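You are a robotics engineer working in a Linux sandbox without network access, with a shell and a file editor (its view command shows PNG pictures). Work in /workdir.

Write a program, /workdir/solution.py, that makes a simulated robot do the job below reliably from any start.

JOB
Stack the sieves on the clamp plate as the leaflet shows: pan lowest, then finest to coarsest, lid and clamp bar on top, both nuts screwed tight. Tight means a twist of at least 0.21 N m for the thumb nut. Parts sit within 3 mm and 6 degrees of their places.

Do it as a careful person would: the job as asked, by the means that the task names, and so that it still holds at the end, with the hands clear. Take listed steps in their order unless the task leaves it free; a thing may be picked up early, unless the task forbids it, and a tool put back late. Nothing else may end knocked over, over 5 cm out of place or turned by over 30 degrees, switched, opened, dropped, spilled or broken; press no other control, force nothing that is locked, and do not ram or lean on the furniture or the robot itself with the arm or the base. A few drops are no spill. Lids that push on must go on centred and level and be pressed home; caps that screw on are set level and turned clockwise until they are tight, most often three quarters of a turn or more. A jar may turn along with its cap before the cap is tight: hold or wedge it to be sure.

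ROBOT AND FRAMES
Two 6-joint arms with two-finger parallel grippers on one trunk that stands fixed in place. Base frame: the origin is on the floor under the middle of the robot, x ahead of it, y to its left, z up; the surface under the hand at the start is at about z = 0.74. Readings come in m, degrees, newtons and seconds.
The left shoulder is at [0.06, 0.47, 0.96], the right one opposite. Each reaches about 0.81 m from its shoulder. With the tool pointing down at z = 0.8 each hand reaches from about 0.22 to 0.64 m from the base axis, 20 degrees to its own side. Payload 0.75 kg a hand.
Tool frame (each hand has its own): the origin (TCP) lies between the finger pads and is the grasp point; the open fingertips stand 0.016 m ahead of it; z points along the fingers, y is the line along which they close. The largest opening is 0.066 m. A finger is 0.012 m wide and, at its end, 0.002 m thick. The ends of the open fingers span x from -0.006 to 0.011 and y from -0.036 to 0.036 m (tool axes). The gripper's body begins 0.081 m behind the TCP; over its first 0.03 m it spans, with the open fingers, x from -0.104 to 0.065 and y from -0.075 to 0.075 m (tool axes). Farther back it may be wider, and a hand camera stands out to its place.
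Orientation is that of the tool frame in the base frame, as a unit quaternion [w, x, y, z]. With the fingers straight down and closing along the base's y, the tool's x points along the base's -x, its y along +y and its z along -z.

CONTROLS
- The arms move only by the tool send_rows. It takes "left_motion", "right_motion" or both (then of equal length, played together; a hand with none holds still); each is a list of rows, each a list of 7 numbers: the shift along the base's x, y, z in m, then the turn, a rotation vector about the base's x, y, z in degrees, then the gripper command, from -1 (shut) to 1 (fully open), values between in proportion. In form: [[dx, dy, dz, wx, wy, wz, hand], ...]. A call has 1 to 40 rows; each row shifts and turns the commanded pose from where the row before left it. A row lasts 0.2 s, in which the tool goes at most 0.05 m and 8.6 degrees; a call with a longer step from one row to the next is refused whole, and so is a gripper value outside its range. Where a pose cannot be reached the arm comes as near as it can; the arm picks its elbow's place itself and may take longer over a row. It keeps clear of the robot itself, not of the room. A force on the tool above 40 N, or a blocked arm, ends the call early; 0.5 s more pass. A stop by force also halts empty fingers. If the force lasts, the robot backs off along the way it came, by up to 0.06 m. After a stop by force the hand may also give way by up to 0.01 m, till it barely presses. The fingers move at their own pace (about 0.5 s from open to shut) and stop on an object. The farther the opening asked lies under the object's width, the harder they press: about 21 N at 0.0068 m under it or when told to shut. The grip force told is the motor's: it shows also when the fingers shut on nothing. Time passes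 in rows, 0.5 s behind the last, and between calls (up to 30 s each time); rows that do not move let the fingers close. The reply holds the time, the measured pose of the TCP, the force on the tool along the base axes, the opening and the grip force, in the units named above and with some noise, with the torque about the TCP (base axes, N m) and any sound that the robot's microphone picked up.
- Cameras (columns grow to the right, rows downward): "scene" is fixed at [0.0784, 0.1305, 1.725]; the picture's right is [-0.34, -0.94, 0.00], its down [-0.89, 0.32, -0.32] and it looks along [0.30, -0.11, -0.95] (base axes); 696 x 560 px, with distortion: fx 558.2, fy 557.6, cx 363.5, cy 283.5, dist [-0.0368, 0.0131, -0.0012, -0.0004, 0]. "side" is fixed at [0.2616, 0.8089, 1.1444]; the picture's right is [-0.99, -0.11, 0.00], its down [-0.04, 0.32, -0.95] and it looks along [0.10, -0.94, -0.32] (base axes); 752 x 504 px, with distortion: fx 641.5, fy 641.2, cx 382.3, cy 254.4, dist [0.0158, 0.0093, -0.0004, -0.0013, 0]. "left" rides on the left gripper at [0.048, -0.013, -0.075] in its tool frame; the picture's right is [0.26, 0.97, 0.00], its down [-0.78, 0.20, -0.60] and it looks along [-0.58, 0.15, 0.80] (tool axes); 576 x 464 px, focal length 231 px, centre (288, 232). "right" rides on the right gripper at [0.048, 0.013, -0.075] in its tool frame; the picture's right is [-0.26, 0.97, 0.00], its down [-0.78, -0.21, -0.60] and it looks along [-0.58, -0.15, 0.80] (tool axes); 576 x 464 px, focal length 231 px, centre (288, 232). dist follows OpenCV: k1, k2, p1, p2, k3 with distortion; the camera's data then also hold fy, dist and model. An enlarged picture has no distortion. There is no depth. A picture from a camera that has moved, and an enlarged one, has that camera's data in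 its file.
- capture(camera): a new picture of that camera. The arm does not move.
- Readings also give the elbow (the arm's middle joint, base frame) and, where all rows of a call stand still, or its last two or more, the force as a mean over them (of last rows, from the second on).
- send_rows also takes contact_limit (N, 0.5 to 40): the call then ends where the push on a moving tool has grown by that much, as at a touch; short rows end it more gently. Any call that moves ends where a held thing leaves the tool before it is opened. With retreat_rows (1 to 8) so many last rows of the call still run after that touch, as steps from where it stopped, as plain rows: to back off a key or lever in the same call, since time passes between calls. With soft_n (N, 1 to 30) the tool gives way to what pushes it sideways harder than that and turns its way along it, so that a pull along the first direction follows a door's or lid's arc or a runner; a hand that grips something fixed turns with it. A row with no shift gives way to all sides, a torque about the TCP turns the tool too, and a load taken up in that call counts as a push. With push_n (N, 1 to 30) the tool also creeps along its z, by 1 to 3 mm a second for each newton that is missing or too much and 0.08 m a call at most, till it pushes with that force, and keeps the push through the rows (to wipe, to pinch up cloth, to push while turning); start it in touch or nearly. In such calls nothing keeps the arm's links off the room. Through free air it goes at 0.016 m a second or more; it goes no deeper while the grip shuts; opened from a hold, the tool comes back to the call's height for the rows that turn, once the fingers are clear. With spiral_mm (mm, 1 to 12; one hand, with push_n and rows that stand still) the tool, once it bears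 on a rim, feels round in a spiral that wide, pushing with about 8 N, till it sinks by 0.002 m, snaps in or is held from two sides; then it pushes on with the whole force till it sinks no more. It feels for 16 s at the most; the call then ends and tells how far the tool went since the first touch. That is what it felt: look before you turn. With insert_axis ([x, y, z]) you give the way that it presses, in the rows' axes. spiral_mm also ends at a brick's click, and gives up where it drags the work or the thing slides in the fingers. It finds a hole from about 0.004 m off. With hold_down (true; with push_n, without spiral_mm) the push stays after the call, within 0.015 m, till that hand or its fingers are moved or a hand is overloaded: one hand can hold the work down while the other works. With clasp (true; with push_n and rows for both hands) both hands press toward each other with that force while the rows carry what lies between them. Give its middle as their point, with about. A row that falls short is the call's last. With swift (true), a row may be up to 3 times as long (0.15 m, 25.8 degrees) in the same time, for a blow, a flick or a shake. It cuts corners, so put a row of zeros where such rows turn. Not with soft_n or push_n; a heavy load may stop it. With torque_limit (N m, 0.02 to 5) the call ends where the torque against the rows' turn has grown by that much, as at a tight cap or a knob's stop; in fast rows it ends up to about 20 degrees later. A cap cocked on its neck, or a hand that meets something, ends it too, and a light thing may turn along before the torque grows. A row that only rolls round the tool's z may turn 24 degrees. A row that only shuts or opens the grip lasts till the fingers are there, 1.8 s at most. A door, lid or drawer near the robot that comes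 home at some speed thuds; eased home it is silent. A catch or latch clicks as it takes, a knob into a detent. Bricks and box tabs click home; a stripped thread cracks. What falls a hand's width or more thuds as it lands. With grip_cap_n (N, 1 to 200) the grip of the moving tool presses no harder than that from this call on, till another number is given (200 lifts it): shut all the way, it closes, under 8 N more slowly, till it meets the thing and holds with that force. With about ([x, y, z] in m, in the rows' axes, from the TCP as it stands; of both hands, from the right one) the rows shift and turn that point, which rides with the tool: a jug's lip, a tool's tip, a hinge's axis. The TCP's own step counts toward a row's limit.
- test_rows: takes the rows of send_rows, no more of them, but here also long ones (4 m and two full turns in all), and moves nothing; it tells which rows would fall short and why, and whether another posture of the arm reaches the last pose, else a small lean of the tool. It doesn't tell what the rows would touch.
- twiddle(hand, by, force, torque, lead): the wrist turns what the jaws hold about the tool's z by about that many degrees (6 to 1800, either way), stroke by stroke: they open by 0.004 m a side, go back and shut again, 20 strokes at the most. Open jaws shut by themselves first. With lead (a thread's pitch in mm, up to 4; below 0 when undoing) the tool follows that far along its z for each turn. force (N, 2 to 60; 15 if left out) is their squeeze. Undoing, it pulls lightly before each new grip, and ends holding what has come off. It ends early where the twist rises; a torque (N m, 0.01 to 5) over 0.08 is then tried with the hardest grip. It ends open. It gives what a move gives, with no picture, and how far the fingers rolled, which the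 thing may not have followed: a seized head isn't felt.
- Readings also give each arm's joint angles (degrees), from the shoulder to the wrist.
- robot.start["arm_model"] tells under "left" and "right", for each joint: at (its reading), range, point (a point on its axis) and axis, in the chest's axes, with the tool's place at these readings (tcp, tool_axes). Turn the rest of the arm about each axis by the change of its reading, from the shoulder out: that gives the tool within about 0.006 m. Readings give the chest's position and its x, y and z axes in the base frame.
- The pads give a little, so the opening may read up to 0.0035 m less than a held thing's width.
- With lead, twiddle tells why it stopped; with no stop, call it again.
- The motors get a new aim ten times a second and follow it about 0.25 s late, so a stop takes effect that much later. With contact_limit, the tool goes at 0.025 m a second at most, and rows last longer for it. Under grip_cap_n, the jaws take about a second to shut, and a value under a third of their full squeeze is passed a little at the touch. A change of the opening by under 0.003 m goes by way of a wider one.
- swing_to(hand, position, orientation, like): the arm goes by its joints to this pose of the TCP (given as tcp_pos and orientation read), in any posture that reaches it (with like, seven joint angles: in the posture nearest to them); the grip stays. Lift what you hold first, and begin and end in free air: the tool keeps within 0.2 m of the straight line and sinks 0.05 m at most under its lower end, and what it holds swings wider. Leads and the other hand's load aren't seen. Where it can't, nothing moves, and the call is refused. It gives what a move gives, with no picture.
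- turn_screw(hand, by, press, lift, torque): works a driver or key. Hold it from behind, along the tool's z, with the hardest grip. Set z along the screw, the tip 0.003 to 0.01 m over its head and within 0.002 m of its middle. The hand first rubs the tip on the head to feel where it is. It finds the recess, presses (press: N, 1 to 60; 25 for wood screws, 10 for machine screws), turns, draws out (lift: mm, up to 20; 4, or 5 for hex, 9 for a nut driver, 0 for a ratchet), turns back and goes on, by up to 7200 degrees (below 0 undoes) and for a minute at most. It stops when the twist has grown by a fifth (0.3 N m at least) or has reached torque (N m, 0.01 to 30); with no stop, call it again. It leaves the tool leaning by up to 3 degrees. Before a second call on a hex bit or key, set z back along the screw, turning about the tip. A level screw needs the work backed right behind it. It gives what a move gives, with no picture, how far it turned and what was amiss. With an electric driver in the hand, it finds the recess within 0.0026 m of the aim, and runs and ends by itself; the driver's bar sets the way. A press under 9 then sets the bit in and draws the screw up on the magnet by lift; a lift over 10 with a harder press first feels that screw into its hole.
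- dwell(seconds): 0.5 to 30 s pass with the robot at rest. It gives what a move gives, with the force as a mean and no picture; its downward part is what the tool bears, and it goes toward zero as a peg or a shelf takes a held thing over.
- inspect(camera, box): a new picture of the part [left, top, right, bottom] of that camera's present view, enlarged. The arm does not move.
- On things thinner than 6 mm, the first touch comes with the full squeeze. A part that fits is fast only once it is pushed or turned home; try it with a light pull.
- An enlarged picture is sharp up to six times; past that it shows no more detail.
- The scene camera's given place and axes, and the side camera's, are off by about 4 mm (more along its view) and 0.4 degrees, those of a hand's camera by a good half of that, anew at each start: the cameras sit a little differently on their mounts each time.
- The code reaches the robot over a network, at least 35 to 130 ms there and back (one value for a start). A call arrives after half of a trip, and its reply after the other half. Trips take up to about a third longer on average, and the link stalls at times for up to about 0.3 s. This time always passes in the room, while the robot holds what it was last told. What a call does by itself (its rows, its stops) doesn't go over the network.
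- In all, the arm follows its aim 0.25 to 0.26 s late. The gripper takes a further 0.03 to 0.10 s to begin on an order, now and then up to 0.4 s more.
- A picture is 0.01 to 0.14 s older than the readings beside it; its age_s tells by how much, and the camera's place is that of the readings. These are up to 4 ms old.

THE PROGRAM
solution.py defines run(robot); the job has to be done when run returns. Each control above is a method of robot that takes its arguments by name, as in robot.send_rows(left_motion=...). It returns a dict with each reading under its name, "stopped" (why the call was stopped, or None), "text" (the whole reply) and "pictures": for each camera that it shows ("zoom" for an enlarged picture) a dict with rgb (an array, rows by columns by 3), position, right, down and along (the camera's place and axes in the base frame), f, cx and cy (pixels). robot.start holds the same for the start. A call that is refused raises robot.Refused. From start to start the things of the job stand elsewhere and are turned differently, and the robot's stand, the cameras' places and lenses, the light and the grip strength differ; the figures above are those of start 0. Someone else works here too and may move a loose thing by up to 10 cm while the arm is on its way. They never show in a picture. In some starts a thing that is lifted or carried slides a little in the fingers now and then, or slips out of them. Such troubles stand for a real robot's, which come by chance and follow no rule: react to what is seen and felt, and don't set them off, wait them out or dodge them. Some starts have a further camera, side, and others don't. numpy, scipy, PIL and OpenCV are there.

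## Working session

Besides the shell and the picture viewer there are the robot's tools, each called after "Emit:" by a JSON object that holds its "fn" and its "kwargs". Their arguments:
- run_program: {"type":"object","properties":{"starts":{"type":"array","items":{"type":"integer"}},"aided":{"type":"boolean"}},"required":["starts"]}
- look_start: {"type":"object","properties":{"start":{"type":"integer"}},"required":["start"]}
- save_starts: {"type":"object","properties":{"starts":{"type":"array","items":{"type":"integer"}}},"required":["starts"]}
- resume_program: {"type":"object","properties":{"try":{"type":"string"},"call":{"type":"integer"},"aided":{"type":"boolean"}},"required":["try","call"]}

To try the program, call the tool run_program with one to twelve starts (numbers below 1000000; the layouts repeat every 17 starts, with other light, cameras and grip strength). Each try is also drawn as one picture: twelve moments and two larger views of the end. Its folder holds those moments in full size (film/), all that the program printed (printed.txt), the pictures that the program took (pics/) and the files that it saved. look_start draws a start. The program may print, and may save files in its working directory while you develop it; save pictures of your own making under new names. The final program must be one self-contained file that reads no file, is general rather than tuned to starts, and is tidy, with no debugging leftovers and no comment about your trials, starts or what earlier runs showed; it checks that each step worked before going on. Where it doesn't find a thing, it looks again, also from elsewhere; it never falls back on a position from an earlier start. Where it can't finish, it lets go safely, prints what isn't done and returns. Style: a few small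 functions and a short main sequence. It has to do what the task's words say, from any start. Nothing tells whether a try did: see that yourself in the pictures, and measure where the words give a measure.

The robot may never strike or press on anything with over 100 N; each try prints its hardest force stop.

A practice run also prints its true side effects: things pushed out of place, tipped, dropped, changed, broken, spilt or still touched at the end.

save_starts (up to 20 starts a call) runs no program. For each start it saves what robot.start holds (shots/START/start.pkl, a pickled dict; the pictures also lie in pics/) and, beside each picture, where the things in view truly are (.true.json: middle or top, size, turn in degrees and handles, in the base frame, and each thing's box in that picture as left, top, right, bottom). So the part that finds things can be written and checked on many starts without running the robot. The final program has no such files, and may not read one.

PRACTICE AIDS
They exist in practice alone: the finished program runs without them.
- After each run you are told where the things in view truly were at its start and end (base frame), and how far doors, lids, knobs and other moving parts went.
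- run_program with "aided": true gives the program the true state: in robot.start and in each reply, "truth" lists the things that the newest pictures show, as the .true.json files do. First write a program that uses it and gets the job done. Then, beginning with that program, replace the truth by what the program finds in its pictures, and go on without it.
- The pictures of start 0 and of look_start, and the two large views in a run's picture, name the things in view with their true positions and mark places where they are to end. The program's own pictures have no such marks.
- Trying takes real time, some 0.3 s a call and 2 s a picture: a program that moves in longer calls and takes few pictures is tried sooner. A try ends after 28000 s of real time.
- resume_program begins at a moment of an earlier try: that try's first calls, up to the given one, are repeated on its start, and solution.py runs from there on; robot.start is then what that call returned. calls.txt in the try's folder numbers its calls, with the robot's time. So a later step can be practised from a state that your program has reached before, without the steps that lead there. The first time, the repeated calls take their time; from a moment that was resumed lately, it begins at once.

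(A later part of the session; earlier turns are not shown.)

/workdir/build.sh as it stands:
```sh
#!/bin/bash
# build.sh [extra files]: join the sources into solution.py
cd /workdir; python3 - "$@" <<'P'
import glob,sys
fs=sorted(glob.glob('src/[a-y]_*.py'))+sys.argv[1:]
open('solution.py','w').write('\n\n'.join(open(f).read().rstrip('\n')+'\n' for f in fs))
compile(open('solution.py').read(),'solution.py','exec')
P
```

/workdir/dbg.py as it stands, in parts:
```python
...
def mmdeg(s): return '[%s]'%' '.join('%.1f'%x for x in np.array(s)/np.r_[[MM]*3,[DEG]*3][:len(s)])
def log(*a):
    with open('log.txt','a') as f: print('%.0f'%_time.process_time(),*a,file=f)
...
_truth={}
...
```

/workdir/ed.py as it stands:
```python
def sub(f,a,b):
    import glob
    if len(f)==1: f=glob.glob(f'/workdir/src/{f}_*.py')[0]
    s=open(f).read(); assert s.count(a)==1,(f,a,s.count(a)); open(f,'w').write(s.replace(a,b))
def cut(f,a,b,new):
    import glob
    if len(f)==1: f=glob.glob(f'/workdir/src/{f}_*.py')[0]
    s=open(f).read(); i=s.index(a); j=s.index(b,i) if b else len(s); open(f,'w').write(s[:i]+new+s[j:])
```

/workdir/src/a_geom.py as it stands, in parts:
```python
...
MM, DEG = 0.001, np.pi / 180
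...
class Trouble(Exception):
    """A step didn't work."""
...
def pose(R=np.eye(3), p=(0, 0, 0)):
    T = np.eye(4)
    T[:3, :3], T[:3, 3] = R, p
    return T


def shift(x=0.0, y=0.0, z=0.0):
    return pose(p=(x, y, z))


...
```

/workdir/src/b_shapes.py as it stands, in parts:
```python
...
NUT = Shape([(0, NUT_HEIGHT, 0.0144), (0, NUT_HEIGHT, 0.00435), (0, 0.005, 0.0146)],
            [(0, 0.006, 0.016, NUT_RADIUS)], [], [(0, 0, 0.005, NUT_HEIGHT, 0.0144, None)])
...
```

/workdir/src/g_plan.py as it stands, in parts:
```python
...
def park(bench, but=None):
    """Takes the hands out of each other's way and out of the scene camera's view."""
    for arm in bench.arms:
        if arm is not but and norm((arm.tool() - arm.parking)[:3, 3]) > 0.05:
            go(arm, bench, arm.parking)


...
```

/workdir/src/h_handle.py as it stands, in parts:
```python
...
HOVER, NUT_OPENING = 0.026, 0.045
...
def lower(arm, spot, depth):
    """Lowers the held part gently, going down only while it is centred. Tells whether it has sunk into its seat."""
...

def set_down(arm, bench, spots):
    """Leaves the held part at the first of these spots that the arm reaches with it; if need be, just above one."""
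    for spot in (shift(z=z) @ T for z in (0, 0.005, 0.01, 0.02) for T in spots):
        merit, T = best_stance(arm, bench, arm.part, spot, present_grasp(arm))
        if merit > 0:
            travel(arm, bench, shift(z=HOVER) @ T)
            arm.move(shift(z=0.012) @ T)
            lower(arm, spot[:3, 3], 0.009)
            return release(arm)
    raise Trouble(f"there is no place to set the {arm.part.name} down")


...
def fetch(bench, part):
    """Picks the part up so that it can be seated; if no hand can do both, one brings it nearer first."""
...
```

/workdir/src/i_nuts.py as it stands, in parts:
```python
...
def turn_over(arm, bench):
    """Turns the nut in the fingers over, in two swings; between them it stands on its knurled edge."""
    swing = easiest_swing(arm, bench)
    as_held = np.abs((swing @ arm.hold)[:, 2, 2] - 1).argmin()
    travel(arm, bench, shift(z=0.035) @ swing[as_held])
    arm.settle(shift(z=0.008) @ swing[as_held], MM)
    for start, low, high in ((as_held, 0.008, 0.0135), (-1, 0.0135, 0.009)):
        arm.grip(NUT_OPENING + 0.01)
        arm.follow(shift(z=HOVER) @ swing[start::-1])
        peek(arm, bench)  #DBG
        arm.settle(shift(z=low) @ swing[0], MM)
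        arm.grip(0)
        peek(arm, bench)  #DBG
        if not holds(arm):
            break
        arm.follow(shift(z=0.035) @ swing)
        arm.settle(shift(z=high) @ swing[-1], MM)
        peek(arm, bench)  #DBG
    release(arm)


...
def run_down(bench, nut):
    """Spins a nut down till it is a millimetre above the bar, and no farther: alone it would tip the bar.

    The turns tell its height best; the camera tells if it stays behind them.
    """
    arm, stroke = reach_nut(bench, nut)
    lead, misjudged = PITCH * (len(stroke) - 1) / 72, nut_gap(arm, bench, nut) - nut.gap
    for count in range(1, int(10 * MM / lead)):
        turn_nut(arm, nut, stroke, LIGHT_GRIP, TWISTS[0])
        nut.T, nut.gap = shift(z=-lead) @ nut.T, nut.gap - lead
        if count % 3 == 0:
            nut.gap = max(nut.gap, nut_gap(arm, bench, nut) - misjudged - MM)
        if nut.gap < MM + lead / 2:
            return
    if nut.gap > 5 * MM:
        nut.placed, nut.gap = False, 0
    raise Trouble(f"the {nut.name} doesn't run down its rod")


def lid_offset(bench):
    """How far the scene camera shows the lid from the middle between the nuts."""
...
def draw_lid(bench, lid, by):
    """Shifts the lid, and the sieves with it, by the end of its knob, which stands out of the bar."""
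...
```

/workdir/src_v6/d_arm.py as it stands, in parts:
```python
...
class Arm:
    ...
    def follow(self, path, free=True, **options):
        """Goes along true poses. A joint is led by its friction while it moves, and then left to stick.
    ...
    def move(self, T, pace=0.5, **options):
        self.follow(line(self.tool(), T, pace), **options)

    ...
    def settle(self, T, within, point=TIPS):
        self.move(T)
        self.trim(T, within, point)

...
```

```bash
cd /workdir && python3 - <<'EOF'
from ed import *
sub('h','''def set_down(arm, bench, spots):''','''def land(arm, T):
    """From close above, brings the hand down to T, or as far as the held part lets it."""
    arm.move(shift(z=0.012) @ T)
    lower(arm, (T @ arm.hold)[:3, 3], 0.009)


def set_down(arm, bench, spots):''')
sub('h','''            arm.move(shift(z=0.012) @ T)
            lower(arm, spot[:3, 3], 0.009)
''','''            land(arm, T)
''')
sub('i','arm.settle(shift(z=0.008) @ swing[as_held], MM)','land(arm, shift(z=0.006) @ swing[as_held])')
sub('i','arm.settle(shift(z=high) @ swing[-1], MM)','land(arm, shift(z=high) @ swing[-1])')
sub('i','arm.follow(shift(z=HOVER) @ swing[start::-1])','arm.follow(shift(z=0.035) @ swing[start::-1])')
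sub('i','''((as_held, 0.008, 0.0135), (-1, 0.0135, 0.009))''','''((as_held, 0.008, 0.013), (-1, 0.0135, 0.009))''')
EOF
cat > flip2.py <<'EOF'
_put_on,_centre=put_on,centre_stack
_did=set()
def put_on(bench,part):
    k=int(abs(bench.stand[0,3])*1e9)%3
    if part.shape is NUT and 'flip' not in _did:
        _did.add('flip')
        if k<2:
            other=bench.parts[-1-k]
            arm=fetch(bench,other);turn_over(arm,bench);other.mishaps.append(arm.name)
            raise Trouble('TEST flipped '+other.name)
    _put_on(bench,part)
def tell(bench,what):
    off=lid_offset(bench)
    T=_truth.get('now') or [];pl=np.mean([t['centre'] for t in T if 'nut' in t['name']],0)
    log('STACK',what,mmdeg(off[:2]),[(t['name'][:7],mmdeg((np.array(t['centre'])-pl)[:2])) for t in T if 'centre' in t and 'nut' not in t['name'] and norm((np.array(t['centre'])-pl)[:2])<.02])
    return off
def centre_stack(bench):
    lid=bench.parts[-4]
    tell(bench,'run down');_centre(bench);park(bench);off=tell(bench,'centred')
    if 'askew' not in _did:
        _did.add('askew')
        a=(int(abs(bench.stand[1,3])*1e9)%6)*np.pi/3
        lid.T=pose(p=off)@bench.stand@lid.seat
        draw_lid(bench,lid,3.3*MM*np.array([np.cos(a),np.sin(a),0])-off);park(bench)
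        tell(bench,'askew');_centre(bench);park(bench);tell(bench,'centred')
_final=final
def final(bench):
    with contextlib.suppress(Exception): print('lid at the end',mmdeg(tell(bench,'end')))
    _final(bench)
EOF
./build.sh dbg.py flip2.py
```

```text
(no output)
```

Emit:
{"fn": "run_program", "kwargs": {"starts": [216,227,225,221,208,207,213,218,224,212], "aided": true}}

```text
start 216: the program ran to its end; ended at 2067 s after 1051 calls; force stops 0; side effects: none; picture: runs/049_start216/film.png
truly, at the start (base frame, m): sieve pan middle [0.343, -0.004, 0.763], turned 141.0 degrees; finest sieve middle [0.543, -0.423, 0.766], turned 101.0 degrees; fine sieve middle [0.343, -0.373, 0.763], turned -14.0 degrees; medium sieve middle [0.409, 0.134, 0.766], turned -100.0 degrees; coarse sieve middle [0.632, -0.289, 0.766], turned -174.0 degrees; coarsest sieve middle [0.584, 0.042, 0.766], turned 106.0 degrees; sieve lid middle [0.581, 0.146, 0.764], turned 171.0 degrees; clamp bar middle [0.412, -0.145, 0.763], turned -90.0 degrees; thumb nut middle [0.325, -0.208, 0.748], turned -76.0 degrees; thumb nut middle [0.457, -0.481, 0.748], turned 164.0 degrees; sieve kit board middle [0.507, -0.145, 0.749], turned -90.0 degrees; sieve clamp plate middle [0.537, -0.145, 0.851], turned -90.0 degrees
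truly, at the end (base frame, m): sieve pan middle [0.536, -0.144, 0.785], turned -31.0 degrees; finest sieve middle [0.536, -0.143, 0.811], turned -27.0 degrees; fine sieve middle [0.536, -0.144, 0.836], turned 43.0 degrees; medium sieve middle [0.536, -0.145, 0.862], turned -116.0 degrees; coarse sieve middle [0.536, -0.144, 0.888], turned -169.0 degrees; coarsest sieve middle [0.536, -0.144, 0.914], turned 54.0 degrees; sieve lid middle [0.536, -0.143, 0.938], turned 138.0 degrees; clamp bar middle [0.537, -0.143, 0.938], turned -89.0 degrees; thumb nut middle [0.536, -0.09, 0.95], turned -13.0 degrees; thumb nut middle [0.537, -0.198, 0.95], turned 141.0 degrees
Setback: the medium sieve isn't where it was
Setback: TEST flipped left nut
Setback: the left nut lay upside down
lid at the end [0.3 0.3 -0.0]

start 227: the program ran to its end; ended at 1849 s after 924 calls; force stops 0; side effects: none; picture: runs/049_start227/film.png
truly, at the start (base frame, m): sieve pan middle [0.377, 0.098, 0.766], turned 137.0 degrees; finest sieve middle [0.572, -0.386, 0.761], turned -127.0 degrees; fine sieve middle [0.393, -0.233, 0.766], turned 42.0 degrees; medium sieve middle [0.365, 0.28, 0.763], turned 163.0 degrees; coarse sieve middle [0.526, -0.231, 0.766], turned 92.0 degrees; coarsest sieve middle [0.552, 0.126, 0.766], turned -73.0 degrees; sieve lid middle [0.499, 0.239, 0.764], turned -178.0 degrees; clamp bar middle [0.412, -0.045, 0.763], turned -90.0 degrees; thumb nut middle [0.431, -0.324, 0.758], turned 31.0 degrees; thumb nut middle [0.365, -0.35, 0.758], turned 22.0 degrees; sieve clamp plate middle [0.537, -0.045, 0.851], turned -90.0 degrees; sieve kit board middle [0.507, -0.045, 0.749], turned -90.0 degrees
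truly, at the end (base frame, m): sieve pan middle [0.538, -0.045, 0.785], turned 136.0 degrees; finest sieve middle [0.538, -0.044, 0.811], turned -20.0 degrees; fine sieve middle [0.538, -0.044, 0.836], turned -62.0 degrees; medium sieve middle [0.538, -0.044, 0.862], turned 43.0 degrees; coarse sieve middle [0.538, -0.044, 0.888], turned 135.0 degrees; coarsest sieve middle [0.538, -0.045, 0.914], turned -27.0 degrees; sieve lid middle [0.539, -0.045, 0.938], turned -108.0 degrees; clamp bar middle [0.54, -0.045, 0.938], turned -90.0 degrees; thumb nut middle [0.538, 0.009, 0.95], turned -48.0 degrees; thumb nut middle [0.539, -0.099, 0.95], turned -163.0 degrees
lid at the end [0.2 -0.7 -0.0]

start 225: the program ran to its end; ended at 2152 s after 1145 calls; force stops 0; side effects: none; picture: runs/049_start225/film.png
truly, at the start (base frame, m): sieve pan middle [0.422, 0.145, 0.766], turned -90.0 degrees; finest sieve middle [0.537, -0.245, 0.766], turned -90.0 degrees; fine sieve middle [0.354, -0.271, 0.765], turned 36.0 degrees; medium sieve middle [0.335, 0.269, 0.762], turned -151.0 degrees; coarse sieve middle [0.621, -0.14, 0.766], turned -105.0 degrees; coarsest sieve middle [0.557, 0.184, 0.766], turned -175.0 degrees; sieve lid middle [0.596, 0.312, 0.764], turned 97.0 degrees; clamp bar middle [0.412, 0.005, 0.763], turned -90.0 degrees; thumb nut middle [0.494, -0.334, 0.748], turned 13.0 degrees; thumb nut middle [0.332, -0.112, 0.748], turned -178.0 degrees; sieve kit board middle [0.507, 0.005, 0.749], turned -90.0 degrees; sieve clamp plate middle [0.537, 0.005, 0.851], turned -90.0 degrees
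truly, at the end (base frame, m): sieve pan middle [0.535, 0.003, 0.785], turned -171.0 degrees; finest sieve middle [0.535, 0.003, 0.811], turned -7.0 degrees; fine sieve middle [0.534, 0.003, 0.837], turned 14.0 degrees; medium sieve middle [0.534, 0.003, 0.862], turned -166.0 degrees; coarse sieve middle [0.535, 0.003, 0.888], turned -86.0 degrees; coarsest sieve middle [0.535, 0.003, 0.914], turned 142.0 degrees; sieve lid middle [0.535, 0.002, 0.938], turned 33.0 degrees; clamp bar middle [0.536, 0.002, 0.938], turned -93.0 degrees; thumb nut middle [0.532, -0.051, 0.95], turned 40.0 degrees; thumb nut middle [0.538, 0.057, 0.95], turned -168.0 degrees
Setback: TEST flipped right nut
Setback: the right nut lay upside down
lid at the end [0.2 -0.5 -0.0]

start 221: the program ran to its end; ended at 2045 s after 1068 calls; force stops 0; side effects: none; picture: runs/049_start221/film.png
truly, at the start (base frame, m): sieve pan middle [0.299, 0.137, 0.764], turned 143.0 degrees; finest sieve middle [0.464, -0.305, 0.766], turned 178.0 degrees; fine sieve middle [0.372, -0.185, 0.766], turned -90.0 degrees; medium sieve middle [0.389, 0.273, 0.765], turned -144.0 degrees; coarse sieve middle [0.558, -0.238, 0.766], turned -85.0 degrees; coarsest sieve middle [0.489, 0.137, 0.766], turned -165.0 degrees; sieve lid middle [0.525, 0.257, 0.764], turned -17.0 degrees; clamp bar middle [0.362, -0.045, 0.763], turned -90.0 degrees; thumb nut middle [0.28, -0.287, 0.748], turned -66.0 degrees; thumb nut middle [0.269, -0.231, 0.748], turned 54.0 degrees; sieve clamp plate middle [0.487, -0.045, 0.851], turned -90.0 degrees; sieve kit board middle [0.457, -0.045, 0.749], turned -90.0 degrees; sieve leaflet middle [0.735, 0.001, 0.873], turned -95.0 degrees
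truly, at the end (base frame, m): sieve pan middle [0.488, -0.043, 0.785], turned 48.0 degrees; finest sieve middle [0.488, -0.043, 0.811], turned 22.0 degrees; fine sieve middle [0.488, -0.043, 0.836], turned 133.0 degrees; medium sieve middle [0.489, -0.044, 0.862], turned 91.0 degrees; coarse sieve middle [0.488, -0.044, 0.888], turned -65.0 degrees; coarsest sieve middle [0.489, -0.044, 0.914], turned 149.0 degrees; sieve lid middle [0.489, -0.043, 0.938], turned -143.0 degrees; clamp bar middle [0.489, -0.043, 0.938], turned -90.0 degrees; thumb nut middle [0.488, -0.098, 0.95], turned 85.0 degrees; thumb nut middle [0.488, 0.01, 0.95], turned -82.0 degrees
Setback: TEST flipped right nut
Setback: the right nut lay upside down
lid at the end [1.0 -0.3 -0.0]

start 208: the program ran to its end; ended at 1902 s after 980 calls; force stops 0; side effects: none; picture: runs/049_start208/film.png
truly, at the start (base frame, m): sieve pan middle [0.422, 0.145, 0.766], turned -90.0 degrees; finest sieve middle [0.537, -0.245, 0.766], turned -90.0 degrees; fine sieve middle [0.354, -0.271, 0.765], turned 36.0 degrees; medium sieve middle [0.335, 0.269, 0.762], turned -151.0 degrees; coarse sieve middle [0.621, -0.14, 0.766], turned -105.0 degrees; coarsest sieve middle [0.557, 0.184, 0.766], turned -175.0 degrees; sieve lid middle [0.596, 0.312, 0.764], turned 97.0 degrees; clamp bar middle [0.412, 0.005, 0.763], turned -90.0 degrees; thumb nut middle [0.494, -0.334, 0.748], turned 12.0 degrees; thumb nut middle [0.332, -0.112, 0.748], turned -178.0 degrees; sieve clamp plate middle [0.537, 0.005, 0.851], turned -90.0 degrees; sieve kit board middle [0.507, 0.005, 0.749], turned -90.0 degrees
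truly, at the end (base frame, m): sieve pan middle [0.538, 0.005, 0.785], turned -169.0 degrees; finest sieve middle [0.538, 0.005, 0.811], turned -3.0 degrees; fine sieve middle [0.538, 0.005, 0.836], turned 38.0 degrees; medium sieve middle [0.538, 0.006, 0.862], turned -139.0 degrees; coarse sieve middle [0.539, 0.006, 0.888], turned -83.0 degrees; coarsest sieve middle [0.539, 0.005, 0.914], turned 143.0 degrees; sieve lid middle [0.54, 0.005, 0.938], turned 41.0 degrees; clamp bar middle [0.539, 0.005, 0.938], turned -89.0 degrees; thumb nut middle [0.539, -0.049, 0.95], turned 167.0 degrees; thumb nut middle [0.538, 0.059, 0.95], turned -166.0 degrees
lid at the end [1.9 0.5 -0.0]

start 207: the program ran to its end; ended at 2042 s after 996 calls; force stops 0; side effects: none; picture: runs/049_start207/film.png
truly, at the start (base frame, m): sieve pan middle [0.507, 0.222, 0.766], turned 80.0 degrees; finest sieve middle [0.514, -0.271, 0.766], turned -48.0 degrees; fine sieve middle [0.578, -0.146, 0.766], turned -75.0 degrees; medium sieve middle [0.395, 0.293, 0.766], turned -54.0 degrees; coarse sieve middle [0.369, -0.317, 0.764], turned -174.0 degrees; coarsest sieve middle [0.626, 0.146, 0.766], turned 25.0 degrees; sieve lid middle [0.623, 0.3, 0.764], turned 108.0 degrees; clamp bar middle [0.412, 0.005, 0.763], turned -90.0 degrees; thumb nut middle [0.35, -0.11, 0.75], turned 174.0 degrees; thumb nut middle [0.345, 0.002, 0.748], turned 96.0 degrees; sieve clamp plate middle [0.537, 0.005, 0.851], turned -90.0 degrees; sieve kit board middle [0.507, 0.005, 0.749], turned -90.0 degrees
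truly, at the end (base frame, m): sieve pan middle [0.541, 0.003, 0.785], turned -174.0 degrees; finest sieve middle [0.542, 0.003, 0.811], turned 49.0 degrees; fine sieve middle [0.543, 0.002, 0.837], turned -52.0 degrees; medium sieve middle [0.543, 0.002, 0.862], turned -167.0 degrees; coarse sieve middle [0.544, 0.002, 0.888], turned -19.0 degrees; coarsest sieve middle [0.544, 0.003, 0.914], turned 24.0 degrees; sieve lid middle [0.544, 0.003, 0.938], turned 107.0 degrees; clamp bar middle [0.542, 0.004, 0.938], turned -87.0 degrees; thumb nut middle [0.544, -0.051, 0.95], turned -65.0 degrees; thumb nut middle [0.539, 0.057, 0.95], turned 70.0 degrees
Setback: stopped in row 1 (left hand): the held thing left the tool; the commanded pose is now the measured one
lid at the end [3.3 -0.3 -0.0]

start 213: the program ran to its end; ended at 1972 s after 1021 calls; force stops 0; side effects: none; picture: runs/049_start213/film.png
truly, at the start (base frame, m): sieve pan middle [0.403, 0.1, 0.766], turned -18.0 degrees; finest sieve middle [0.496, -0.386, 0.761], turned -43.0 degrees; fine sieve middle [0.366, -0.345, 0.766], turned -16.0 degrees; medium sieve middle [0.333, 0.225, 0.766], turned -18.0 degrees; coarse sieve middle [0.451, -0.221, 0.766], turned -114.0 degrees; coarsest sieve middle [0.522, 0.112, 0.766], turned 142.0 degrees; sieve lid middle [0.516, 0.234, 0.764], turned 73.0 degrees; clamp bar middle [0.362, -0.045, 0.763], turned -90.0 degrees; thumb nut middle [0.303, -0.075, 0.753], turned 114.0 degrees; thumb nut middle [0.572, -0.268, 0.758], turned 91.0 degrees; sieve clamp plate middle [0.487, -0.045, 0.851], turned -90.0 degrees; sieve kit board middle [0.457, -0.045, 0.749], turned -90.0 degrees; sieve leaflet middle [0.763, -0.157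, 0.873], turned -83.0 degrees
truly, at the end (base frame, m): sieve pan middle [0.484, -0.043, 0.785], turned -77.0 degrees; finest sieve middle [0.484, -0.043, 0.811], turned 89.0 degrees; fine sieve middle [0.484, -0.043, 0.836], turned -158.0 degrees; medium sieve middle [0.483, -0.043, 0.862], turned 77.0 degrees; coarse sieve middle [0.483, -0.043, 0.888], turned -91.0 degrees; coarsest sieve middle [0.483, -0.044, 0.914], turned 164.0 degrees; sieve lid middle [0.483, -0.044, 0.938], turned 145.0 degrees; clamp bar middle [0.485, -0.044, 0.937], turned -88.0 degrees; thumb nut middle [0.487, -0.097, 0.95], turned -171.0 degrees; thumb nut middle [0.483, 0.011, 0.95], turned 99.0 degrees
Setback: the left nut doesn't sit properly
lid at the end [-1.7 -0.1 -0.0]

start 218: the program ran to its end; ended at 1951 s after 981 calls; force stops 0; side effects: none; picture: runs/049_start218/film.png
truly, at the start (base frame, m): sieve pan middle [0.461, -0.152, 0.766], turned -61.0 degrees; finest sieve middle [0.621, -0.229, 0.766], turned -10.0 degrees; fine sieve middle [0.449, -0.361, 0.756], turned -130.0 degrees; medium sieve middle [0.453, 0.259, 0.766], turned -176.0 degrees; coarse sieve middle [0.336, -0.129, 0.762], turned 113.0 degrees; coarsest sieve middle [0.437, 0.151, 0.766], turned 169.0 degrees; sieve lid middle [0.555, 0.255, 0.764], turned -94.0 degrees; clamp bar middle [0.412, 0.005, 0.763], turned -90.0 degrees; thumb nut middle [0.598, -0.122, 0.758], turned 140.0 degrees; thumb nut middle [0.537, -0.337, 0.748], turned -97.0 degrees; sieve kit board middle [0.507, 0.005, 0.749], turned -90.0 degrees; sieve clamp plate middle [0.537, 0.005, 0.851], turned -90.0 degrees
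truly, at the end (base frame, m): sieve pan middle [0.538, 0.004, 0.785], turned 16.0 degrees; finest sieve middle [0.537, 0.004, 0.811], turned 15.0 degrees; fine sieve middle [0.537, 0.005, 0.836], turned -3.0 degrees; medium sieve middle [0.537, 0.005, 0.862], turned 79.0 degrees; coarse sieve middle [0.538, 0.005, 0.888], turned 158.0 degrees; coarsest sieve middle [0.538, 0.005, 0.914], turned -111.0 degrees; sieve lid middle [0.539, 0.004, 0.938], turned -83.0 degrees; clamp bar middle [0.539, 0.004, 0.937], turned -89.0 degrees; thumb nut middle [0.537, 0.059, 0.95], turned 126.0 degrees; thumb nut middle [0.54, -0.049, 0.95], turned 92.0 degrees
Setback: the pan doesn't sit properly
lid at the end [1.2 -0.4 -0.0]

start 224: the program ran to its end; ended at 1911 s after 956 calls; force stops 0; side effects: none; picture: runs/049_start224/film.png
truly, at the start (base frame, m): sieve pan middle [0.507, 0.222, 0.766], turned 80.0 degrees; finest sieve middle [0.514, -0.271, 0.766], turned -48.0 degrees; fine sieve middle [0.578, -0.146, 0.766], turned -75.0 degrees; medium sieve middle [0.395, 0.293, 0.766], turned -54.0 degrees; coarse sieve middle [0.369, -0.317, 0.764], turned -174.0 degrees; coarsest sieve middle [0.626, 0.146, 0.766], turned 25.0 degrees; sieve lid middle [0.623, 0.3, 0.764], turned 108.0 degrees; clamp bar middle [0.412, 0.005, 0.763], turned -90.0 degrees; thumb nut middle [0.35, -0.11, 0.75], turned 174.0 degrees; thumb nut middle [0.345, 0.002, 0.748], turned 96.0 degrees; sieve clamp plate middle [0.537, 0.005, 0.851], turned -90.0 degrees; sieve kit board middle [0.507, 0.005, 0.749], turned -90.0 degrees
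truly, at the end (base frame, m): sieve pan middle [0.538, 0.004, 0.785], turned -170.0 degrees; finest sieve middle [0.538, 0.004, 0.811], turned 50.0 degrees; fine sieve middle [0.538, 0.004, 0.837], turned -56.0 degrees; medium sieve middle [0.538, 0.004, 0.862], turned -171.0 degrees; coarse sieve middle [0.539, 0.005, 0.888], turned -21.0 degrees; coarsest sieve middle [0.539, 0.004, 0.914], turned 9.0 degrees; sieve lid middle [0.538, 0.004, 0.938], turned 102.0 degrees; clamp bar middle [0.539, 0.003, 0.938], turned -89.0 degrees; thumb nut middle [0.539, -0.05, 0.95], turned -107.0 degrees; thumb nut middle [0.537, 0.058, 0.95], turned 67.0 degrees
Setback: the finest sieve isn't where it was
lid at the end [0.7 -0.1 -0.0]

start 212: the program ran to its end; ended at 2361 s after 1258 calls; force stops 0; side effects: none; picture: runs/049_start212/film.png
truly, at the start (base frame, m): sieve pan middle [0.375, 0.146, 0.766], turned 142.0 degrees; finest sieve middle [0.555, -0.335, 0.762], turned -147.0 degrees; fine sieve middle [0.346, -0.269, 0.763], turned -7.0 degrees; medium sieve middle [0.417, 0.269, 0.766], turned 83.0 degrees; coarse sieve middle [0.367, -0.157, 0.766], turned -26.0 degrees; coarsest sieve middle [0.558, 0.199, 0.766], turned -179.0 degrees; sieve lid middle [0.542, 0.31, 0.764], turned -124.0 degrees; clamp bar middle [0.412, 0.005, 0.763], turned -90.0 degrees; thumb nut middle [0.608, -0.245, 0.758], turned -111.0 degrees; thumb nut middle [0.539, -0.134, 0.758], turned 135.0 degrees; sieve kit board middle [0.507, 0.005, 0.749], turned -90.0 degrees; sieve clamp plate middle [0.537, 0.005, 0.851], turned -90.0 degrees
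truly, at the end (base frame, m): sieve pan middle [0.539, 0.005, 0.785], turned 90.0 degrees; finest sieve middle [0.539, 0.005, 0.811], turned -43.0 degrees; fine sieve middle [0.538, 0.004, 0.836], turned -20.0 degrees; medium sieve middle [0.538, 0.004, 0.862], turned -40.0 degrees; coarse sieve middle [0.539, 0.005, 0.888], turned 82.0 degrees; coarsest sieve middle [0.539, 0.005, 0.914], turned 138.0 degrees; sieve lid middle [0.539, 0.005, 0.938], turned 121.0 degrees; clamp bar middle [0.541, 0.005, 0.938], turned -91.0 degrees; thumb nut middle [0.539, -0.049, 0.95], turned 116.0 degrees; thumb nut middle [0.54, 0.059, 0.95], turned 33.0 degrees
Setback: the finest sieve isn't where it was
Setback: the left nut doesn't go into its seat
Setback: the left nut isn't tight on the bar
lid at the end [0.2 1.0 -0.0]
```

```bash
cd /workdir; for d in runs/049*; do echo == $d; grep -E "STACK|at knob|drawn|lid offset|##### .*(snug|tight)|stroke |TROUBLE" $d/log.txt | sed -n '/STACK run/,$p' | sed "s/^[0-9]* //; s/('[a-z ]*', '//g; s/')//g" | cut -c1-170; done
```

```text
== runs/049_start207
STACK run down [2.8 -0.0] [[0.0 0.0], [0.0 0.0], [1.0 0.0], [1.0 0.0], [2.0 0.0], [2.0 0.0], [3.0 0.0], [0.0 0.0]]
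lid offset [2.8 -0.0] [0.73 0.74 0.82]
at knob left 40 -45 [0.0 -0.6 0.9 0.0 -0.1 0.1] by [-3.5 0.0 0.0]
drawn [-3.7 0.2 1.3 0.4 0.2 -0.2] 0.0172
lid offset [-1.5 0.5] [0.74 0.74 0.84]
lid offset [-1.5 0.5] [0.75 0.73 0.84]
STACK centred [-1.5 0.5] [[0.0 0.0], [0.0 0.0], [0.0 0.0], [0.0 0.0], [-1.0 1.0], [-1.0 0.0], [-2.0 0.0], [-1.0 1.0]]
at knob left 40 -50 [-0.3 -0.5 0.4 -0.0 -0.0 -0.3] by [4.8 -0.5 0.0]
drawn [3.9 -0.0 0.2 -0.3 -0.3 0.1] 0.0171
lid offset [2.3 0.3] [0.74 0.74 0.82]
STACK askew [2.3 0.3] [[0.0 0.0], [0.0 0.0], [1.0 0.0], [1.0 -1.0], [1.0 0.0], [2.0 0.0], [2.0 0.0], [0.0 1.0]]
lid offset [2.3 0.3] [0.73 0.74 0.82]
at knob left 40 -45 [-0.7 -0.6 0.3 0.1 -0.0 0.1] by [-3.0 -0.3 0.0]
drawn [-2.7 -0.0 0.6 -0.0 0.2 -0.0] 0.0168
lid offset [-0.4 0.0] [0.75 0.73 0.83]
lid offset [-0.4 0.0] [0.75 0.74 0.82]
STACK centred [-0.4 0.0] [[0.0 0.0], [0.0 0.0], [1.0 0.0], [1.0 -1.0], [1.0 0.0], [0.0 0.0], [-1.0 0.0], [-1.0 1.0]]
##### state782.pkl snugging the right nut t= None 06:20:59
stroke right 18 45.0
##### state848.pkl tightening the left nut t= None 06:24:18
stroke left 19 45.0
##### state937.pkl tightening the right nut t= None 06:29:30
stroke right 18 45.0
lid offset [3.3 -0.3] [0.72 0.69 0.81]
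STACK end [3.3 -0.3] [[-0.5 -0.0], [0.5 -0.0], [1.5 -1.0], [1.5 -1.0], [2.5 -1.0], [2.5 -0.0], [2.5 -0.0], [0.5 1.0]]
== runs/049_start208
STACK run down [0.4 0.6] [[0.0 0.0], [-1.0 0.0], [-1.0 0.0], [-1.0 1.0], [0.0 1.0], [0.0 1.0], [1.0 1.0], [0.0 0.0]]
lid offset [0.4 0.6] [0.79 0.77 0.81]
lid offset [0.4 0.6] [0.79 0.77 0.81]
STACK centred [0.4 0.6] [[0.0 0.0], [-1.0 0.0], [-1.0 0.0], [-1.0 1.0], [0.0 1.0], [0.0 1.0], [1.0 1.0], [0.0 0.0]]
at knob left 40 -50 [-0.7 0.2 -0.3 -0.1 -0.2 0.2] by [1.3 2.3 0.0]
drawn [-0.1 2.4 0.2 0.2 0.1 0.0] 0.0166
lid offset [0.1 2.2] [0.79 0.76 0.79]
STACK askew [0.1 2.2] [[0.0 0.0], [-1.0 0.0], [-1.0 0.0], [0.0 1.0], [0.0 1.0], [0.0 2.0], [0.0 2.0], [0.0 1.0]]
lid offset [0.1 2.2] [0.79 0.77 0.79]
at knob right 40 45 [-0.9 1.2 0.6 0.1 0.1 0.2] by [-0.8 -2.2 0.0]
drawn [-1.1 -2.4 -0.0 -0.1 0.1 0.2] 0.0165
lid offset [-0.7 0.1] [0.79 0.76 0.81]
lid offset [-0.7 0.1] [0.78 0.76 0.81]
STACK centred [-0.7 0.1] [[0.0 0.0], [-1.0 0.0], [-1.0 0.0], [0.0 1.0], [-1.0 1.0], [-1.0 0.0], [0.0 0.0], [-1.0 0.0]]
##### state801.pkl snugging the right nut t= None 06:19:32
stroke right 17 40.0
##### state867.pkl tightening the left nut t= None 06:22:53
stroke left 18 40.0
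##### state940.pkl tightening the right nut t= None 06:26:31
stroke right 17 40.0
lid offset [1.9 0.5] [0.81 0.79 0.83]
STACK end [1.9 0.5] [[-0.5 0.0], [-0.5 0.0], [-0.5 0.0], [-0.5 1.0], [0.5 1.0], [0.5 0.0], [1.5 0.0], [0.5 0.0]]
== runs/049_start212
STACK run down [0.2 0.1] [[0.0 0.0], [-1.0 1.0], [-1.0 0.0], [0.0 1.0], [0.0 1.0], [0.0 1.0], [0.0 0.0], [0.0 -1.0]]
lid offset [0.2 0.1] [0.75 0.77 0.79]
lid offset [0.2 0.1] [0.76 0.77 0.79]
STACK centred [0.2 0.1] [[0.0 0.0], [-1.0 1.0], [-1.0 0.0], [0.0 1.0], [0.0 1.0], [0.0 1.0], [0.0 0.0], [0.0 -1.0]]
at knob right 40 45 [0.7 0.4 -0.7 -0.2 -0.1 0.1] by [-1.9 -2.9 0.0]
drawn [-3.3 -4.0 0.3 -0.5 0.6 0.2] 0.0168
lid offset [-2.5 -1.9] [0.76 0.78 0.8 ]
STACK askew [-2.5 -1.9] [[-0.5 0.0], [-0.5 0.0], [-0.5 -1.0], [-0.5 -1.0], [-1.5 -1.0], [-1.5 -1.0], [-1.5 -2.0], [0.5 0.0]]
lid offset [-2.5 -1.9] [0.75 0.77 0.8 ]
at knob right 40 55 [-0.6 -1.3 -0.3 -0.1 -0.0 0.3] by [1.8 1.9 0.0]
drawn [2.2 1.7 1.2 0.1 -0.1 -0.2] 0.017
lid offset [0.1 1.1] [0.76 0.76 0.79]
lid offset [0.1 1.1] [0.76 0.76 0.79]
STACK centred [0.1 1.1] [[-0.5 0.0], [-0.5 0.0], [-0.5 0.0], [-0.5 0.0], [0.5 0.0], [0.5 1.0], [0.5 1.0], [0.5 1.0]]
##### state985.pkl snugging the right nut t= None 06:24:07
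stroke right 17 40.0
##### state1056.pkl tightening the left nut t= None 06:27:25
stroke left 18 45.0
TROUBLE the left nut isn't tight on the bar attempt>tighten
stroke left 18 45.0
##### state1207.pkl tightening the right nut t= None 06:35:22
stroke right 19 45.0
lid offset [0.2 1.0] [0.75 0.77 0.79]
STACK end [0.2 1.0] [[-0.5 0.0], [-0.5 0.0], [-1.5 -1.0], [-1.5 -1.0], [-0.5 0.0], [-0.5 0.0], [-0.5 0.0], [1.5 0.0]]
== runs/049_start213
STACK run down [1.6 0.8] [[0.0 0.0], [0.0 0.0], [0.0 0.0], [0.0 1.0], [1.0 1.0], [1.0 1.0], [2.0 1.0], [0.0 0.0]]
lid offset [1.6 0.8] [0.77 0.75 0.73]
at knob right 25 48 [0.1 -0.3 -0.1 0.1 -0.2 0.1] by [-2.3 -0.8 0.0]
drawn [-2.1 -1.1 -0.0 -0.0 0.0 0.1] 0.0169
lid offset [-0.4 -0.2] [0.77 0.76 0.74]
lid offset [-0.4 -0.3] [0.78 0.76 0.74]
STACK centred [-0.4 -0.3] [[0.0 0.0], [0.0 0.0], [0.0 0.0], [-1.0 0.0], [-1.0 -1.0], [-1.0 -1.0], [-1.0 0.0], [1.0 1.0]]
at knob right 25 48 [0.2 -1.5 -0.2 -0.1 0.1 0.0] by [-1.3 3.1 0.0]
drawn [-1.1 2.8 -0.1 0.1 -0.3 0.0] 0.017
lid offset [-0.9 2.6] [0.79 0.76 0.73]
STACK askew [-0.9 2.6] [[0.0 0.0], [0.0 0.0], [0.0 1.0], [0.0 1.0], [-1.0 2.0], [-1.0 3.0], [-1.0 3.0], [0.0 1.0]]
lid offset [-0.9 2.6] [0.79 0.76 0.73]
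at knob right 25 48 [0.3 0.7 0.1 0.2 -0.1 0.0] by [0.2 -2.7 0.0]
drawn [0.4 -3.0 0.4 -0.1 0.2 -0.4] 0.0165
lid offset [-1.3 -0.7] [0.78 0.76 0.72]
lid offset [-1.3 -0.7] [0.78 0.76 0.72]
STACK centred [-1.3 -0.7] [[0.0 0.0], [0.0 0.0], [-1.0 1.0], [-1.0 0.0], [-2.0 0.0], [-2.0 -1.0], [-1.0 -1.0], [0.0 -1.0]]
##### state838.pkl snugging the right nut t= None 06:21:17
stroke right 26 30.0
##### state908.pkl tightening the left nut t= None 06:24:48
stroke left 17 40.0
##### state980.pkl tightening the right nut t= None 06:28:50
stroke right 26 30.0
lid offset [-1.7 -0.1] [0.82 0.74 0.72]
STACK end [-1.7 -0.1] [[-1.0 0.0], [-1.0 0.0], [-1.0 0.0], [-2.0 0.0], [-2.0 0.0], [-2.0 -1.0], [-2.0 -1.0], [0.0 -1.0]]
== runs/049_start216
STACK run down [2.1 -0.2] [[-1.0 0.0], [-1.0 0.0], [0.0 0.0], [0.0 0.0], [1.0 0.0], [1.0 0.0], [2.0 0.0], [1.0 0.0]]
lid offset [2.1 -0.2] [0.82 0.77 0.81]
at knob right 20 31 [-0.1 -0.6 1.1 0.2 0.0 -0.1] by [-2.8 0.2 0.0]
drawn [-2.6 0.5 1.6 -0.1 0.0 0.1] 0.017
lid offset [-0.2 0.3] [0.8  0.76 0.8 ]
lid offset [-0.2 0.3] [0.8  0.77 0.8 ]
STACK centred [-0.2 0.3] [[-1.0 0.0], [-1.0 0.0], [0.0 0.0], [0.0 0.0], [0.0 0.0], [-1.0 0.0], [-1.0 0.0], [-1.0 1.0]]
at knob right 20 31 [-0.5 -0.7 -0.1 0.2 0.0 -0.1] by [-3.1 -0.3 0.0]
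drawn [-3.1 -0.1 0.0 -0.1 -0.1 0.3] 0.0164
lid offset [-1.5 0.8] [0.8  0.77 0.79]
STACK askew [-1.5 0.8] [[-1.0 0.0], [-1.0 0.0], [-1.0 0.0], [-1.0 0.0], [-1.0 0.0], [-2.0 1.0], [-2.0 1.0], [-1.0 1.0]]
lid offset [-1.6 0.8] [0.8  0.77 0.8 ]
lid offset [-1.5 0.8] [0.8  0.77 0.79]
STACK centred [-1.5 0.8] [[-1.0 0.0], [-1.0 0.0], [-1.0 0.0], [-1.0 0.0], [-1.0 0.0], [-2.0 1.0], [-2.0 1.0], [-1.0 1.0]]
##### state891.pkl snugging the right nut t= None 06:22:37
stroke right 26 20.0
##### state943.pkl tightening the left nut t= None 06:24:51
stroke right 18 35.00000000000003
##### state1011.pkl tightening the right nut t= None 06:28:24
stroke right 26 20.0
lid offset [0.3 0.3] [0.79 0.77 0.79]
STACK end [0.3 0.3] [[-0.5 0.0], [-0.5 1.0], [-0.5 0.0], [-0.5 -1.0], [-0.5 0.0], [-0.5 0.0], [-0.5 1.0], [0.5 1.0]]
== runs/049_start218
STACK run down [-2.2 2.0] [[-0.5 0.0], [-1.5 0.0], [-1.5 1.0], [-1.5 1.0], [-1.5 2.0], [-2.5 2.0], [-2.5 2.0], [-0.5 0.0]]
lid offset [-2.2 2.0] [0.8  0.78 0.8 ]
at knob left 40 -55 [-0.1 -0.6 0.3 -0.2 -0.1 0.0] by [1.5 -2.0 0.0]
drawn [1.4 -1.5 0.6 -0.2 -0.1 -0.1] 0.0169
lid offset [-1.5 0.4] [0.8  0.77 0.83]
lid offset [-1.5 0.4] [0.8  0.77 0.83]
STACK centred [-1.5 0.4] [[-0.5 0.0], [-1.5 0.0], [-1.5 1.0], [-1.5 1.0], [-1.5 1.0], [-1.5 0.0], [-1.5 1.0], [-0.5 0.0]]
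at knob left 40 -50 [-0.8 -0.0 -0.2 0.0 0.0 -0.0] by [-0.2 2.4 0.0]
drawn [-0.3 3.9 0.1 0.0 -0.0 0.3] 0.0166
lid offset [-1.9 2.7] [0.8  0.77 0.78]
STACK askew [-1.9 2.7] [[-0.5 0.0], [-1.5 0.0], [-1.5 1.0], [-1.5 1.0], [-1.5 2.0], [-1.5 2.0], [-2.5 3.0], [0.5 1.0]]
lid offset [-1.9 2.7] [0.8  0.77 0.78]
at knob right 45 45 [-0.3 -0.2 0.8 0.1 -0.1 0.0] by [1.2 -2.7 0.0]
drawn [1.4 -2.3 1.5 0.3 -0.1 -0.5] 0.0164
lid offset [-0.1 0.3] [0.79 0.77 0.83]
lid offset [-0.1 0.3] [0.79 0.76 0.83]
STACK centred [-0.1 0.3] [[-0.5 0.0], [-1.5 0.0], [-1.5 1.0], [-1.5 1.0], [-1.5 1.0], [-0.5 1.0], [-0.5 1.0], [0.5 -1.0]]
##### state785.pkl snugging the right nut t= None 06:20:03
stroke right 18 45.0
##### state866.pkl tightening the left nut t= None 06:24:14
stroke left 20 45.0
##### state940.pkl tightening the right nut t= None 06:28:41
stroke right 15 40.0
lid offset [1.2 -0.4] [0.79 0.76 0.82]
STACK end [1.2 -0.4] [[-0.5 -1.0], [-1.5 -1.0], [-1.5 0.0], [-1.5 0.0], [-0.5 0.0], [-0.5 0.0], [0.5 -1.0], [0.5 -1.0]]
== runs/049_start221
STACK run down [1.6 2.8] [[-0.5 0.0], [-0.5 1.0], [0.5 1.0], [0.5 2.0], [0.5 2.0], [1.5 2.0], [1.5 3.0], [0.5 1.0]]
lid offset [1.6 2.8] [0.69 0.74 0.77]
at knob right 30 46 [0.0 0.2 -1.2 0.0 0.1 -0.1] by [-2.3 -2.8 0.0]
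drawn [-2.6 -3.9 -1.0 -0.4 0.2 -0.2] 0.017
lid offset [-1.3 -1.1] [0.7  0.74 0.79]
lid offset [-1.4 -1.1] [0.7  0.74 0.79]
STACK centred [-1.4 -1.1] [[-0.5 0.0], [-0.5 1.0], [-0.5 0.0], [-0.5 0.0], [-0.5 0.0], [-0.5 -1.0], [-1.5 -1.0], [-0.5 -1.0]]
at knob right 30 46 [-0.7 0.1 0.4 0.1 0.1 -0.2] by [3.0 -1.7 0.0]
drawn [2.5 -1.6 0.4 0.1 -0.1 -0.3] 0.0169
lid offset [1.6 -1.6] [0.71 0.75 0.78]
STACK askew [1.6 -1.6] [[-0.5 0.0], [-0.5 1.0], [0.5 0.0], [0.5 0.0], [0.5 -1.0], [1.5 -1.0], [1.5 -2.0], [0.5 -1.0]]
lid offset [1.6 -1.6] [0.7  0.75 0.77]
at knob right 30 46 [-0.3 -0.6 -1.1 -0.1 0.1 0.0] by [-2.3 1.6 0.0]
drawn [-3.1 0.8 -0.5 -0.2 0.1 0.2] 0.0165
lid offset [-1.3 0.0] [0.7  0.75 0.79]
lid offset [-1.3 0.0] [0.7  0.75 0.78]
STACK centred [-1.3 0.0] [[-0.5 0.0], [-0.5 1.0], [0.5 0.0], [0.5 0.0], [-0.5 0.0], [-0.5 0.0], [-1.5 0.0], [-0.5 0.0]]
##### state904.pkl snugging the right nut t= None 06:23:41
stroke right 27 35.00000000000003
##### state964.pkl tightening the left nut t= None 06:26:40
stroke left 20 40.0
##### state1028.pkl tightening the right nut t= None 06:29:49
stroke right 27 35.00000000000003
lid offset [1.0 -0.3] [0.73 0.77 0.79]
STACK end [1.0 -0.3] [[0.0 1.0], [0.0 1.0], [0.0 1.0], [1.0 0.0], [0.0 0.0], [1.0 0.0], [1.0 1.0], [1.0 1.0]]
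== runs/049_start224
STACK run down [-0.2 1.0] [[-1.0 0.0], [-1.0 0.0], [-1.0 1.0], [-1.0 1.0], [-1.0 2.0], [-1.0 1.0], [0.0 1.0], [-1.0 0.0]]
lid offset [-0.2 1.0] [0.73 0.68 0.77]
lid offset [-0.2 1.0] [0.73 0.69 0.77]
STACK centred [-0.2 1.0] [[-1.0 0.0], [-1.0 0.0], [-1.0 1.0], [-1.0 1.0], [-1.0 2.0], [-1.0 1.0], [0.0 1.0], [-1.0 0.0]]
at knob left 40 -55 [-0.2 -0.2 0.7 -0.2 0.2 0.1] by [1.8 -3.9 0.0]
drawn [1.6 -3.5 0.9 -0.4 -0.3 -0.4] 0.0166
lid offset [1.1 -1.4] [0.7  0.67 0.74]
STACK askew [1.1 -1.4] [[-1.0 0.0], [-1.0 0.0], [0.0 0.0], [0.0 0.0], [0.0 -1.0], [1.0 -1.0], [1.0 -2.0], [0.0 -1.0]]
lid offset [1.1 -1.4] [0.7  0.67 0.74]
at knob left 40 -45 [0.9 0.3 0.9 -0.2 0.2 -0.2] by [-1.8 1.4 0.0]
drawn [-1.3 1.5 1.1 -0.0 0.2 0.3] 0.0166
lid offset [0.0 1.3] [0.71 0.67 0.78]
at knob left 40 -55 [0.3 -0.5 0.8 -0.2 -0.2 -0.2] by [-0.7 -1.3 0.0]
drawn [-1.0 -1.5 1.1 -0.1 -0.0 0.0] 0.0169
lid offset [-1.2 0.7] [0.71 0.68 0.76]
lid offset [-1.2 0.7] [0.71 0.68 0.76]
STACK centred [-1.2 0.7] [[-1.0 0.0], [-1.0 0.0], [-1.0 1.0], [-2.0 1.0], [-1.0 1.0], [-1.0 0.0], [-1.0 0.0], [0.0 -1.0]]
##### state742.pkl snugging the right nut t= None 06:19:05
stroke right 18 45.0
##### state825.pkl tightening the left nut t= None 06:23:37
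stroke left 17 40.0
##### state901.pkl tightening the right nut t= None 06:27:28
stroke right 18 45.0
lid offset [0.7 -0.1] [0.7  0.71 0.73]
STACK end [0.7 -0.1] [[0.0 0.0], [0.0 0.0], [0.0 0.0], [0.0 0.0], [1.0 1.0], [1.0 0.0], [0.0 0.0], [1.0 -1.0]]
== runs/049_start225
STACK run down [-0.4 -0.0] [[0.0 0.0], [-1.0 -1.0], [-2.0 -1.0], [-2.0 -1.0], [-1.0 0.0], [-1.0 0.0], [-1.0 0.0], [-1.0 -1.0]]
lid offset [-0.4 0.0] [0.74 0.69 0.77]
lid offset [-0.4 -0.0] [0.74 0.68 0.77]
STACK centred [-0.4 -0.0] [[0.0 0.0], [-1.0 -1.0], [-2.0 -1.0], [-2.0 -1.0], [-1.0 0.0], [-1.0 0.0], [-1.0 0.0], [-1.0 -1.0]]
at knob left 40 -50 [-0.2 -0.1 0.4 -0.2 -0.2 0.0] by [-2.9 0.0 0.0]
drawn [-2.9 0.2 0.6 0.4 0.3 -0.3] 0.0165
lid offset [-3.7 -0.0] [0.69 0.68 0.74]
STACK askew [-3.7 -0.0] [[-1.0 0.0], [-1.0 0.0], [-2.0 0.0], [-2.0 0.0], [-3.0 0.0], [-3.0 1.0], [-4.0 0.0], [-1.0 0.0]]
lid offset [-3.7 0.0] [0.69 0.69 0.73]
at knob left 40 -55 [-0.3 0.1 0.5 0.0 -0.0 -0.1] by [3.0 -0.0 0.0]
drawn [2.6 -0.2 0.7 -0.2 -0.1 0.3] 0.0167
lid offset [-1.5 -0.7] [0.7  0.68 0.78]
lid offset [-1.5 -0.8] [0.69 0.67 0.77]
STACK centred [-1.5 -0.8] [[-1.0 0.0], [-1.0 0.0], [-2.0 0.0], [-2.0 0.0], [-3.0 0.0], [-2.0 0.0], [-2.0 -1.0], [1.0 -1.0]]
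##### state966.pkl snugging the right nut t= None 06:24:49
stroke right 20 45.0
##### state1016.pkl tightening the left nut t= None 06:27:13
stroke left 18 40.0
##### state1106.pkl tightening the right nut t= None 06:32:19
stroke right 19 40.0
lid offset [0.2 -0.5] [0.66 0.7  0.78]
STACK end [0.2 -0.5] [[0.0 -0.0], [0.0 -0.0], [-1.0 -0.0], [-1.0 -0.0], [0.0 -0.0], [0.0 -0.0], [0.0 -1.0], [1.0 -1.0]]
== runs/049_start227
STACK run down [-0.7 0.9] [[0.0 0.0], [-1.0 1.0], [-1.0 1.0], [-2.0 1.0], [-2.0 2.0], [-1.0 1.0], [-1.0 2.0], [0.0 0.0]]
lid offset [-0.7 1.0] [0.75 0.75 0.82]
lid offset [-0.7 0.9] [0.75 0.75 0.82]
STACK centred [-0.7 0.9] [[0.0 0.0], [-1.0 1.0], [-1.0 1.0], [-2.0 1.0], [-2.0 2.0], [-1.0 1.0], [-1.0 2.0], [0.0 0.0]]
at knob right 35 45 [-0.2 -0.8 1.3 -0.2 0.1 0.1] by [-1.0 1.9 0.0]
drawn [-1.5 1.0 1.5 -0.0 -0.0 0.2] 0.017
lid offset [-1.4 2.1] [0.75 0.75 0.84]
STACK askew [-1.4 2.1] [[0.0 0.0], [-1.0 1.0], [-1.0 1.0], [-1.0 1.0], [-1.0 2.0], [-1.0 2.0], [-2.0 3.0], [-1.0 1.0]]
lid offset [-1.4 2.1] [0.75 0.75 0.84]
at knob right 35 45 [-0.3 0.4 -1.0 0.1 0.1 0.3] by [0.7 -2.1 0.0]
drawn [0.9 -2.7 -0.3 -0.4 0.3 -0.5] 0.0164
lid offset [-0.0 -0.5] [0.74 0.75 0.81]
lid offset [-0.0 -0.5] [0.74 0.74 0.81]
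STACK centred [-0.0 -0.5] [[0.0 0.0], [-1.0 1.0], [-1.0 1.0], [-1.0 1.0], [-1.0 1.0], [-1.0 0.0], [0.0 0.0], [1.0 0.0]]
##### state769.pkl snugging the right nut t= None 06:21:29
stroke right 21 40.0
##### state811.pkl tightening the left nut t= None 06:23:29
stroke left 11 45.0
##### state885.pkl tightening the right nut t= None 06:27:14
stroke right 18 35.00000000000003
lid offset [0.2 -0.7] [0.72 0.74 0.82]
STACK end [0.2 -0.7] [[-0.5 0.0], [-0.5 1.0], [-0.5 1.0], [-0.5 1.0], [-0.5 1.0], [-0.5 0.0], [0.5 0.0], [1.5 0.0]]
```

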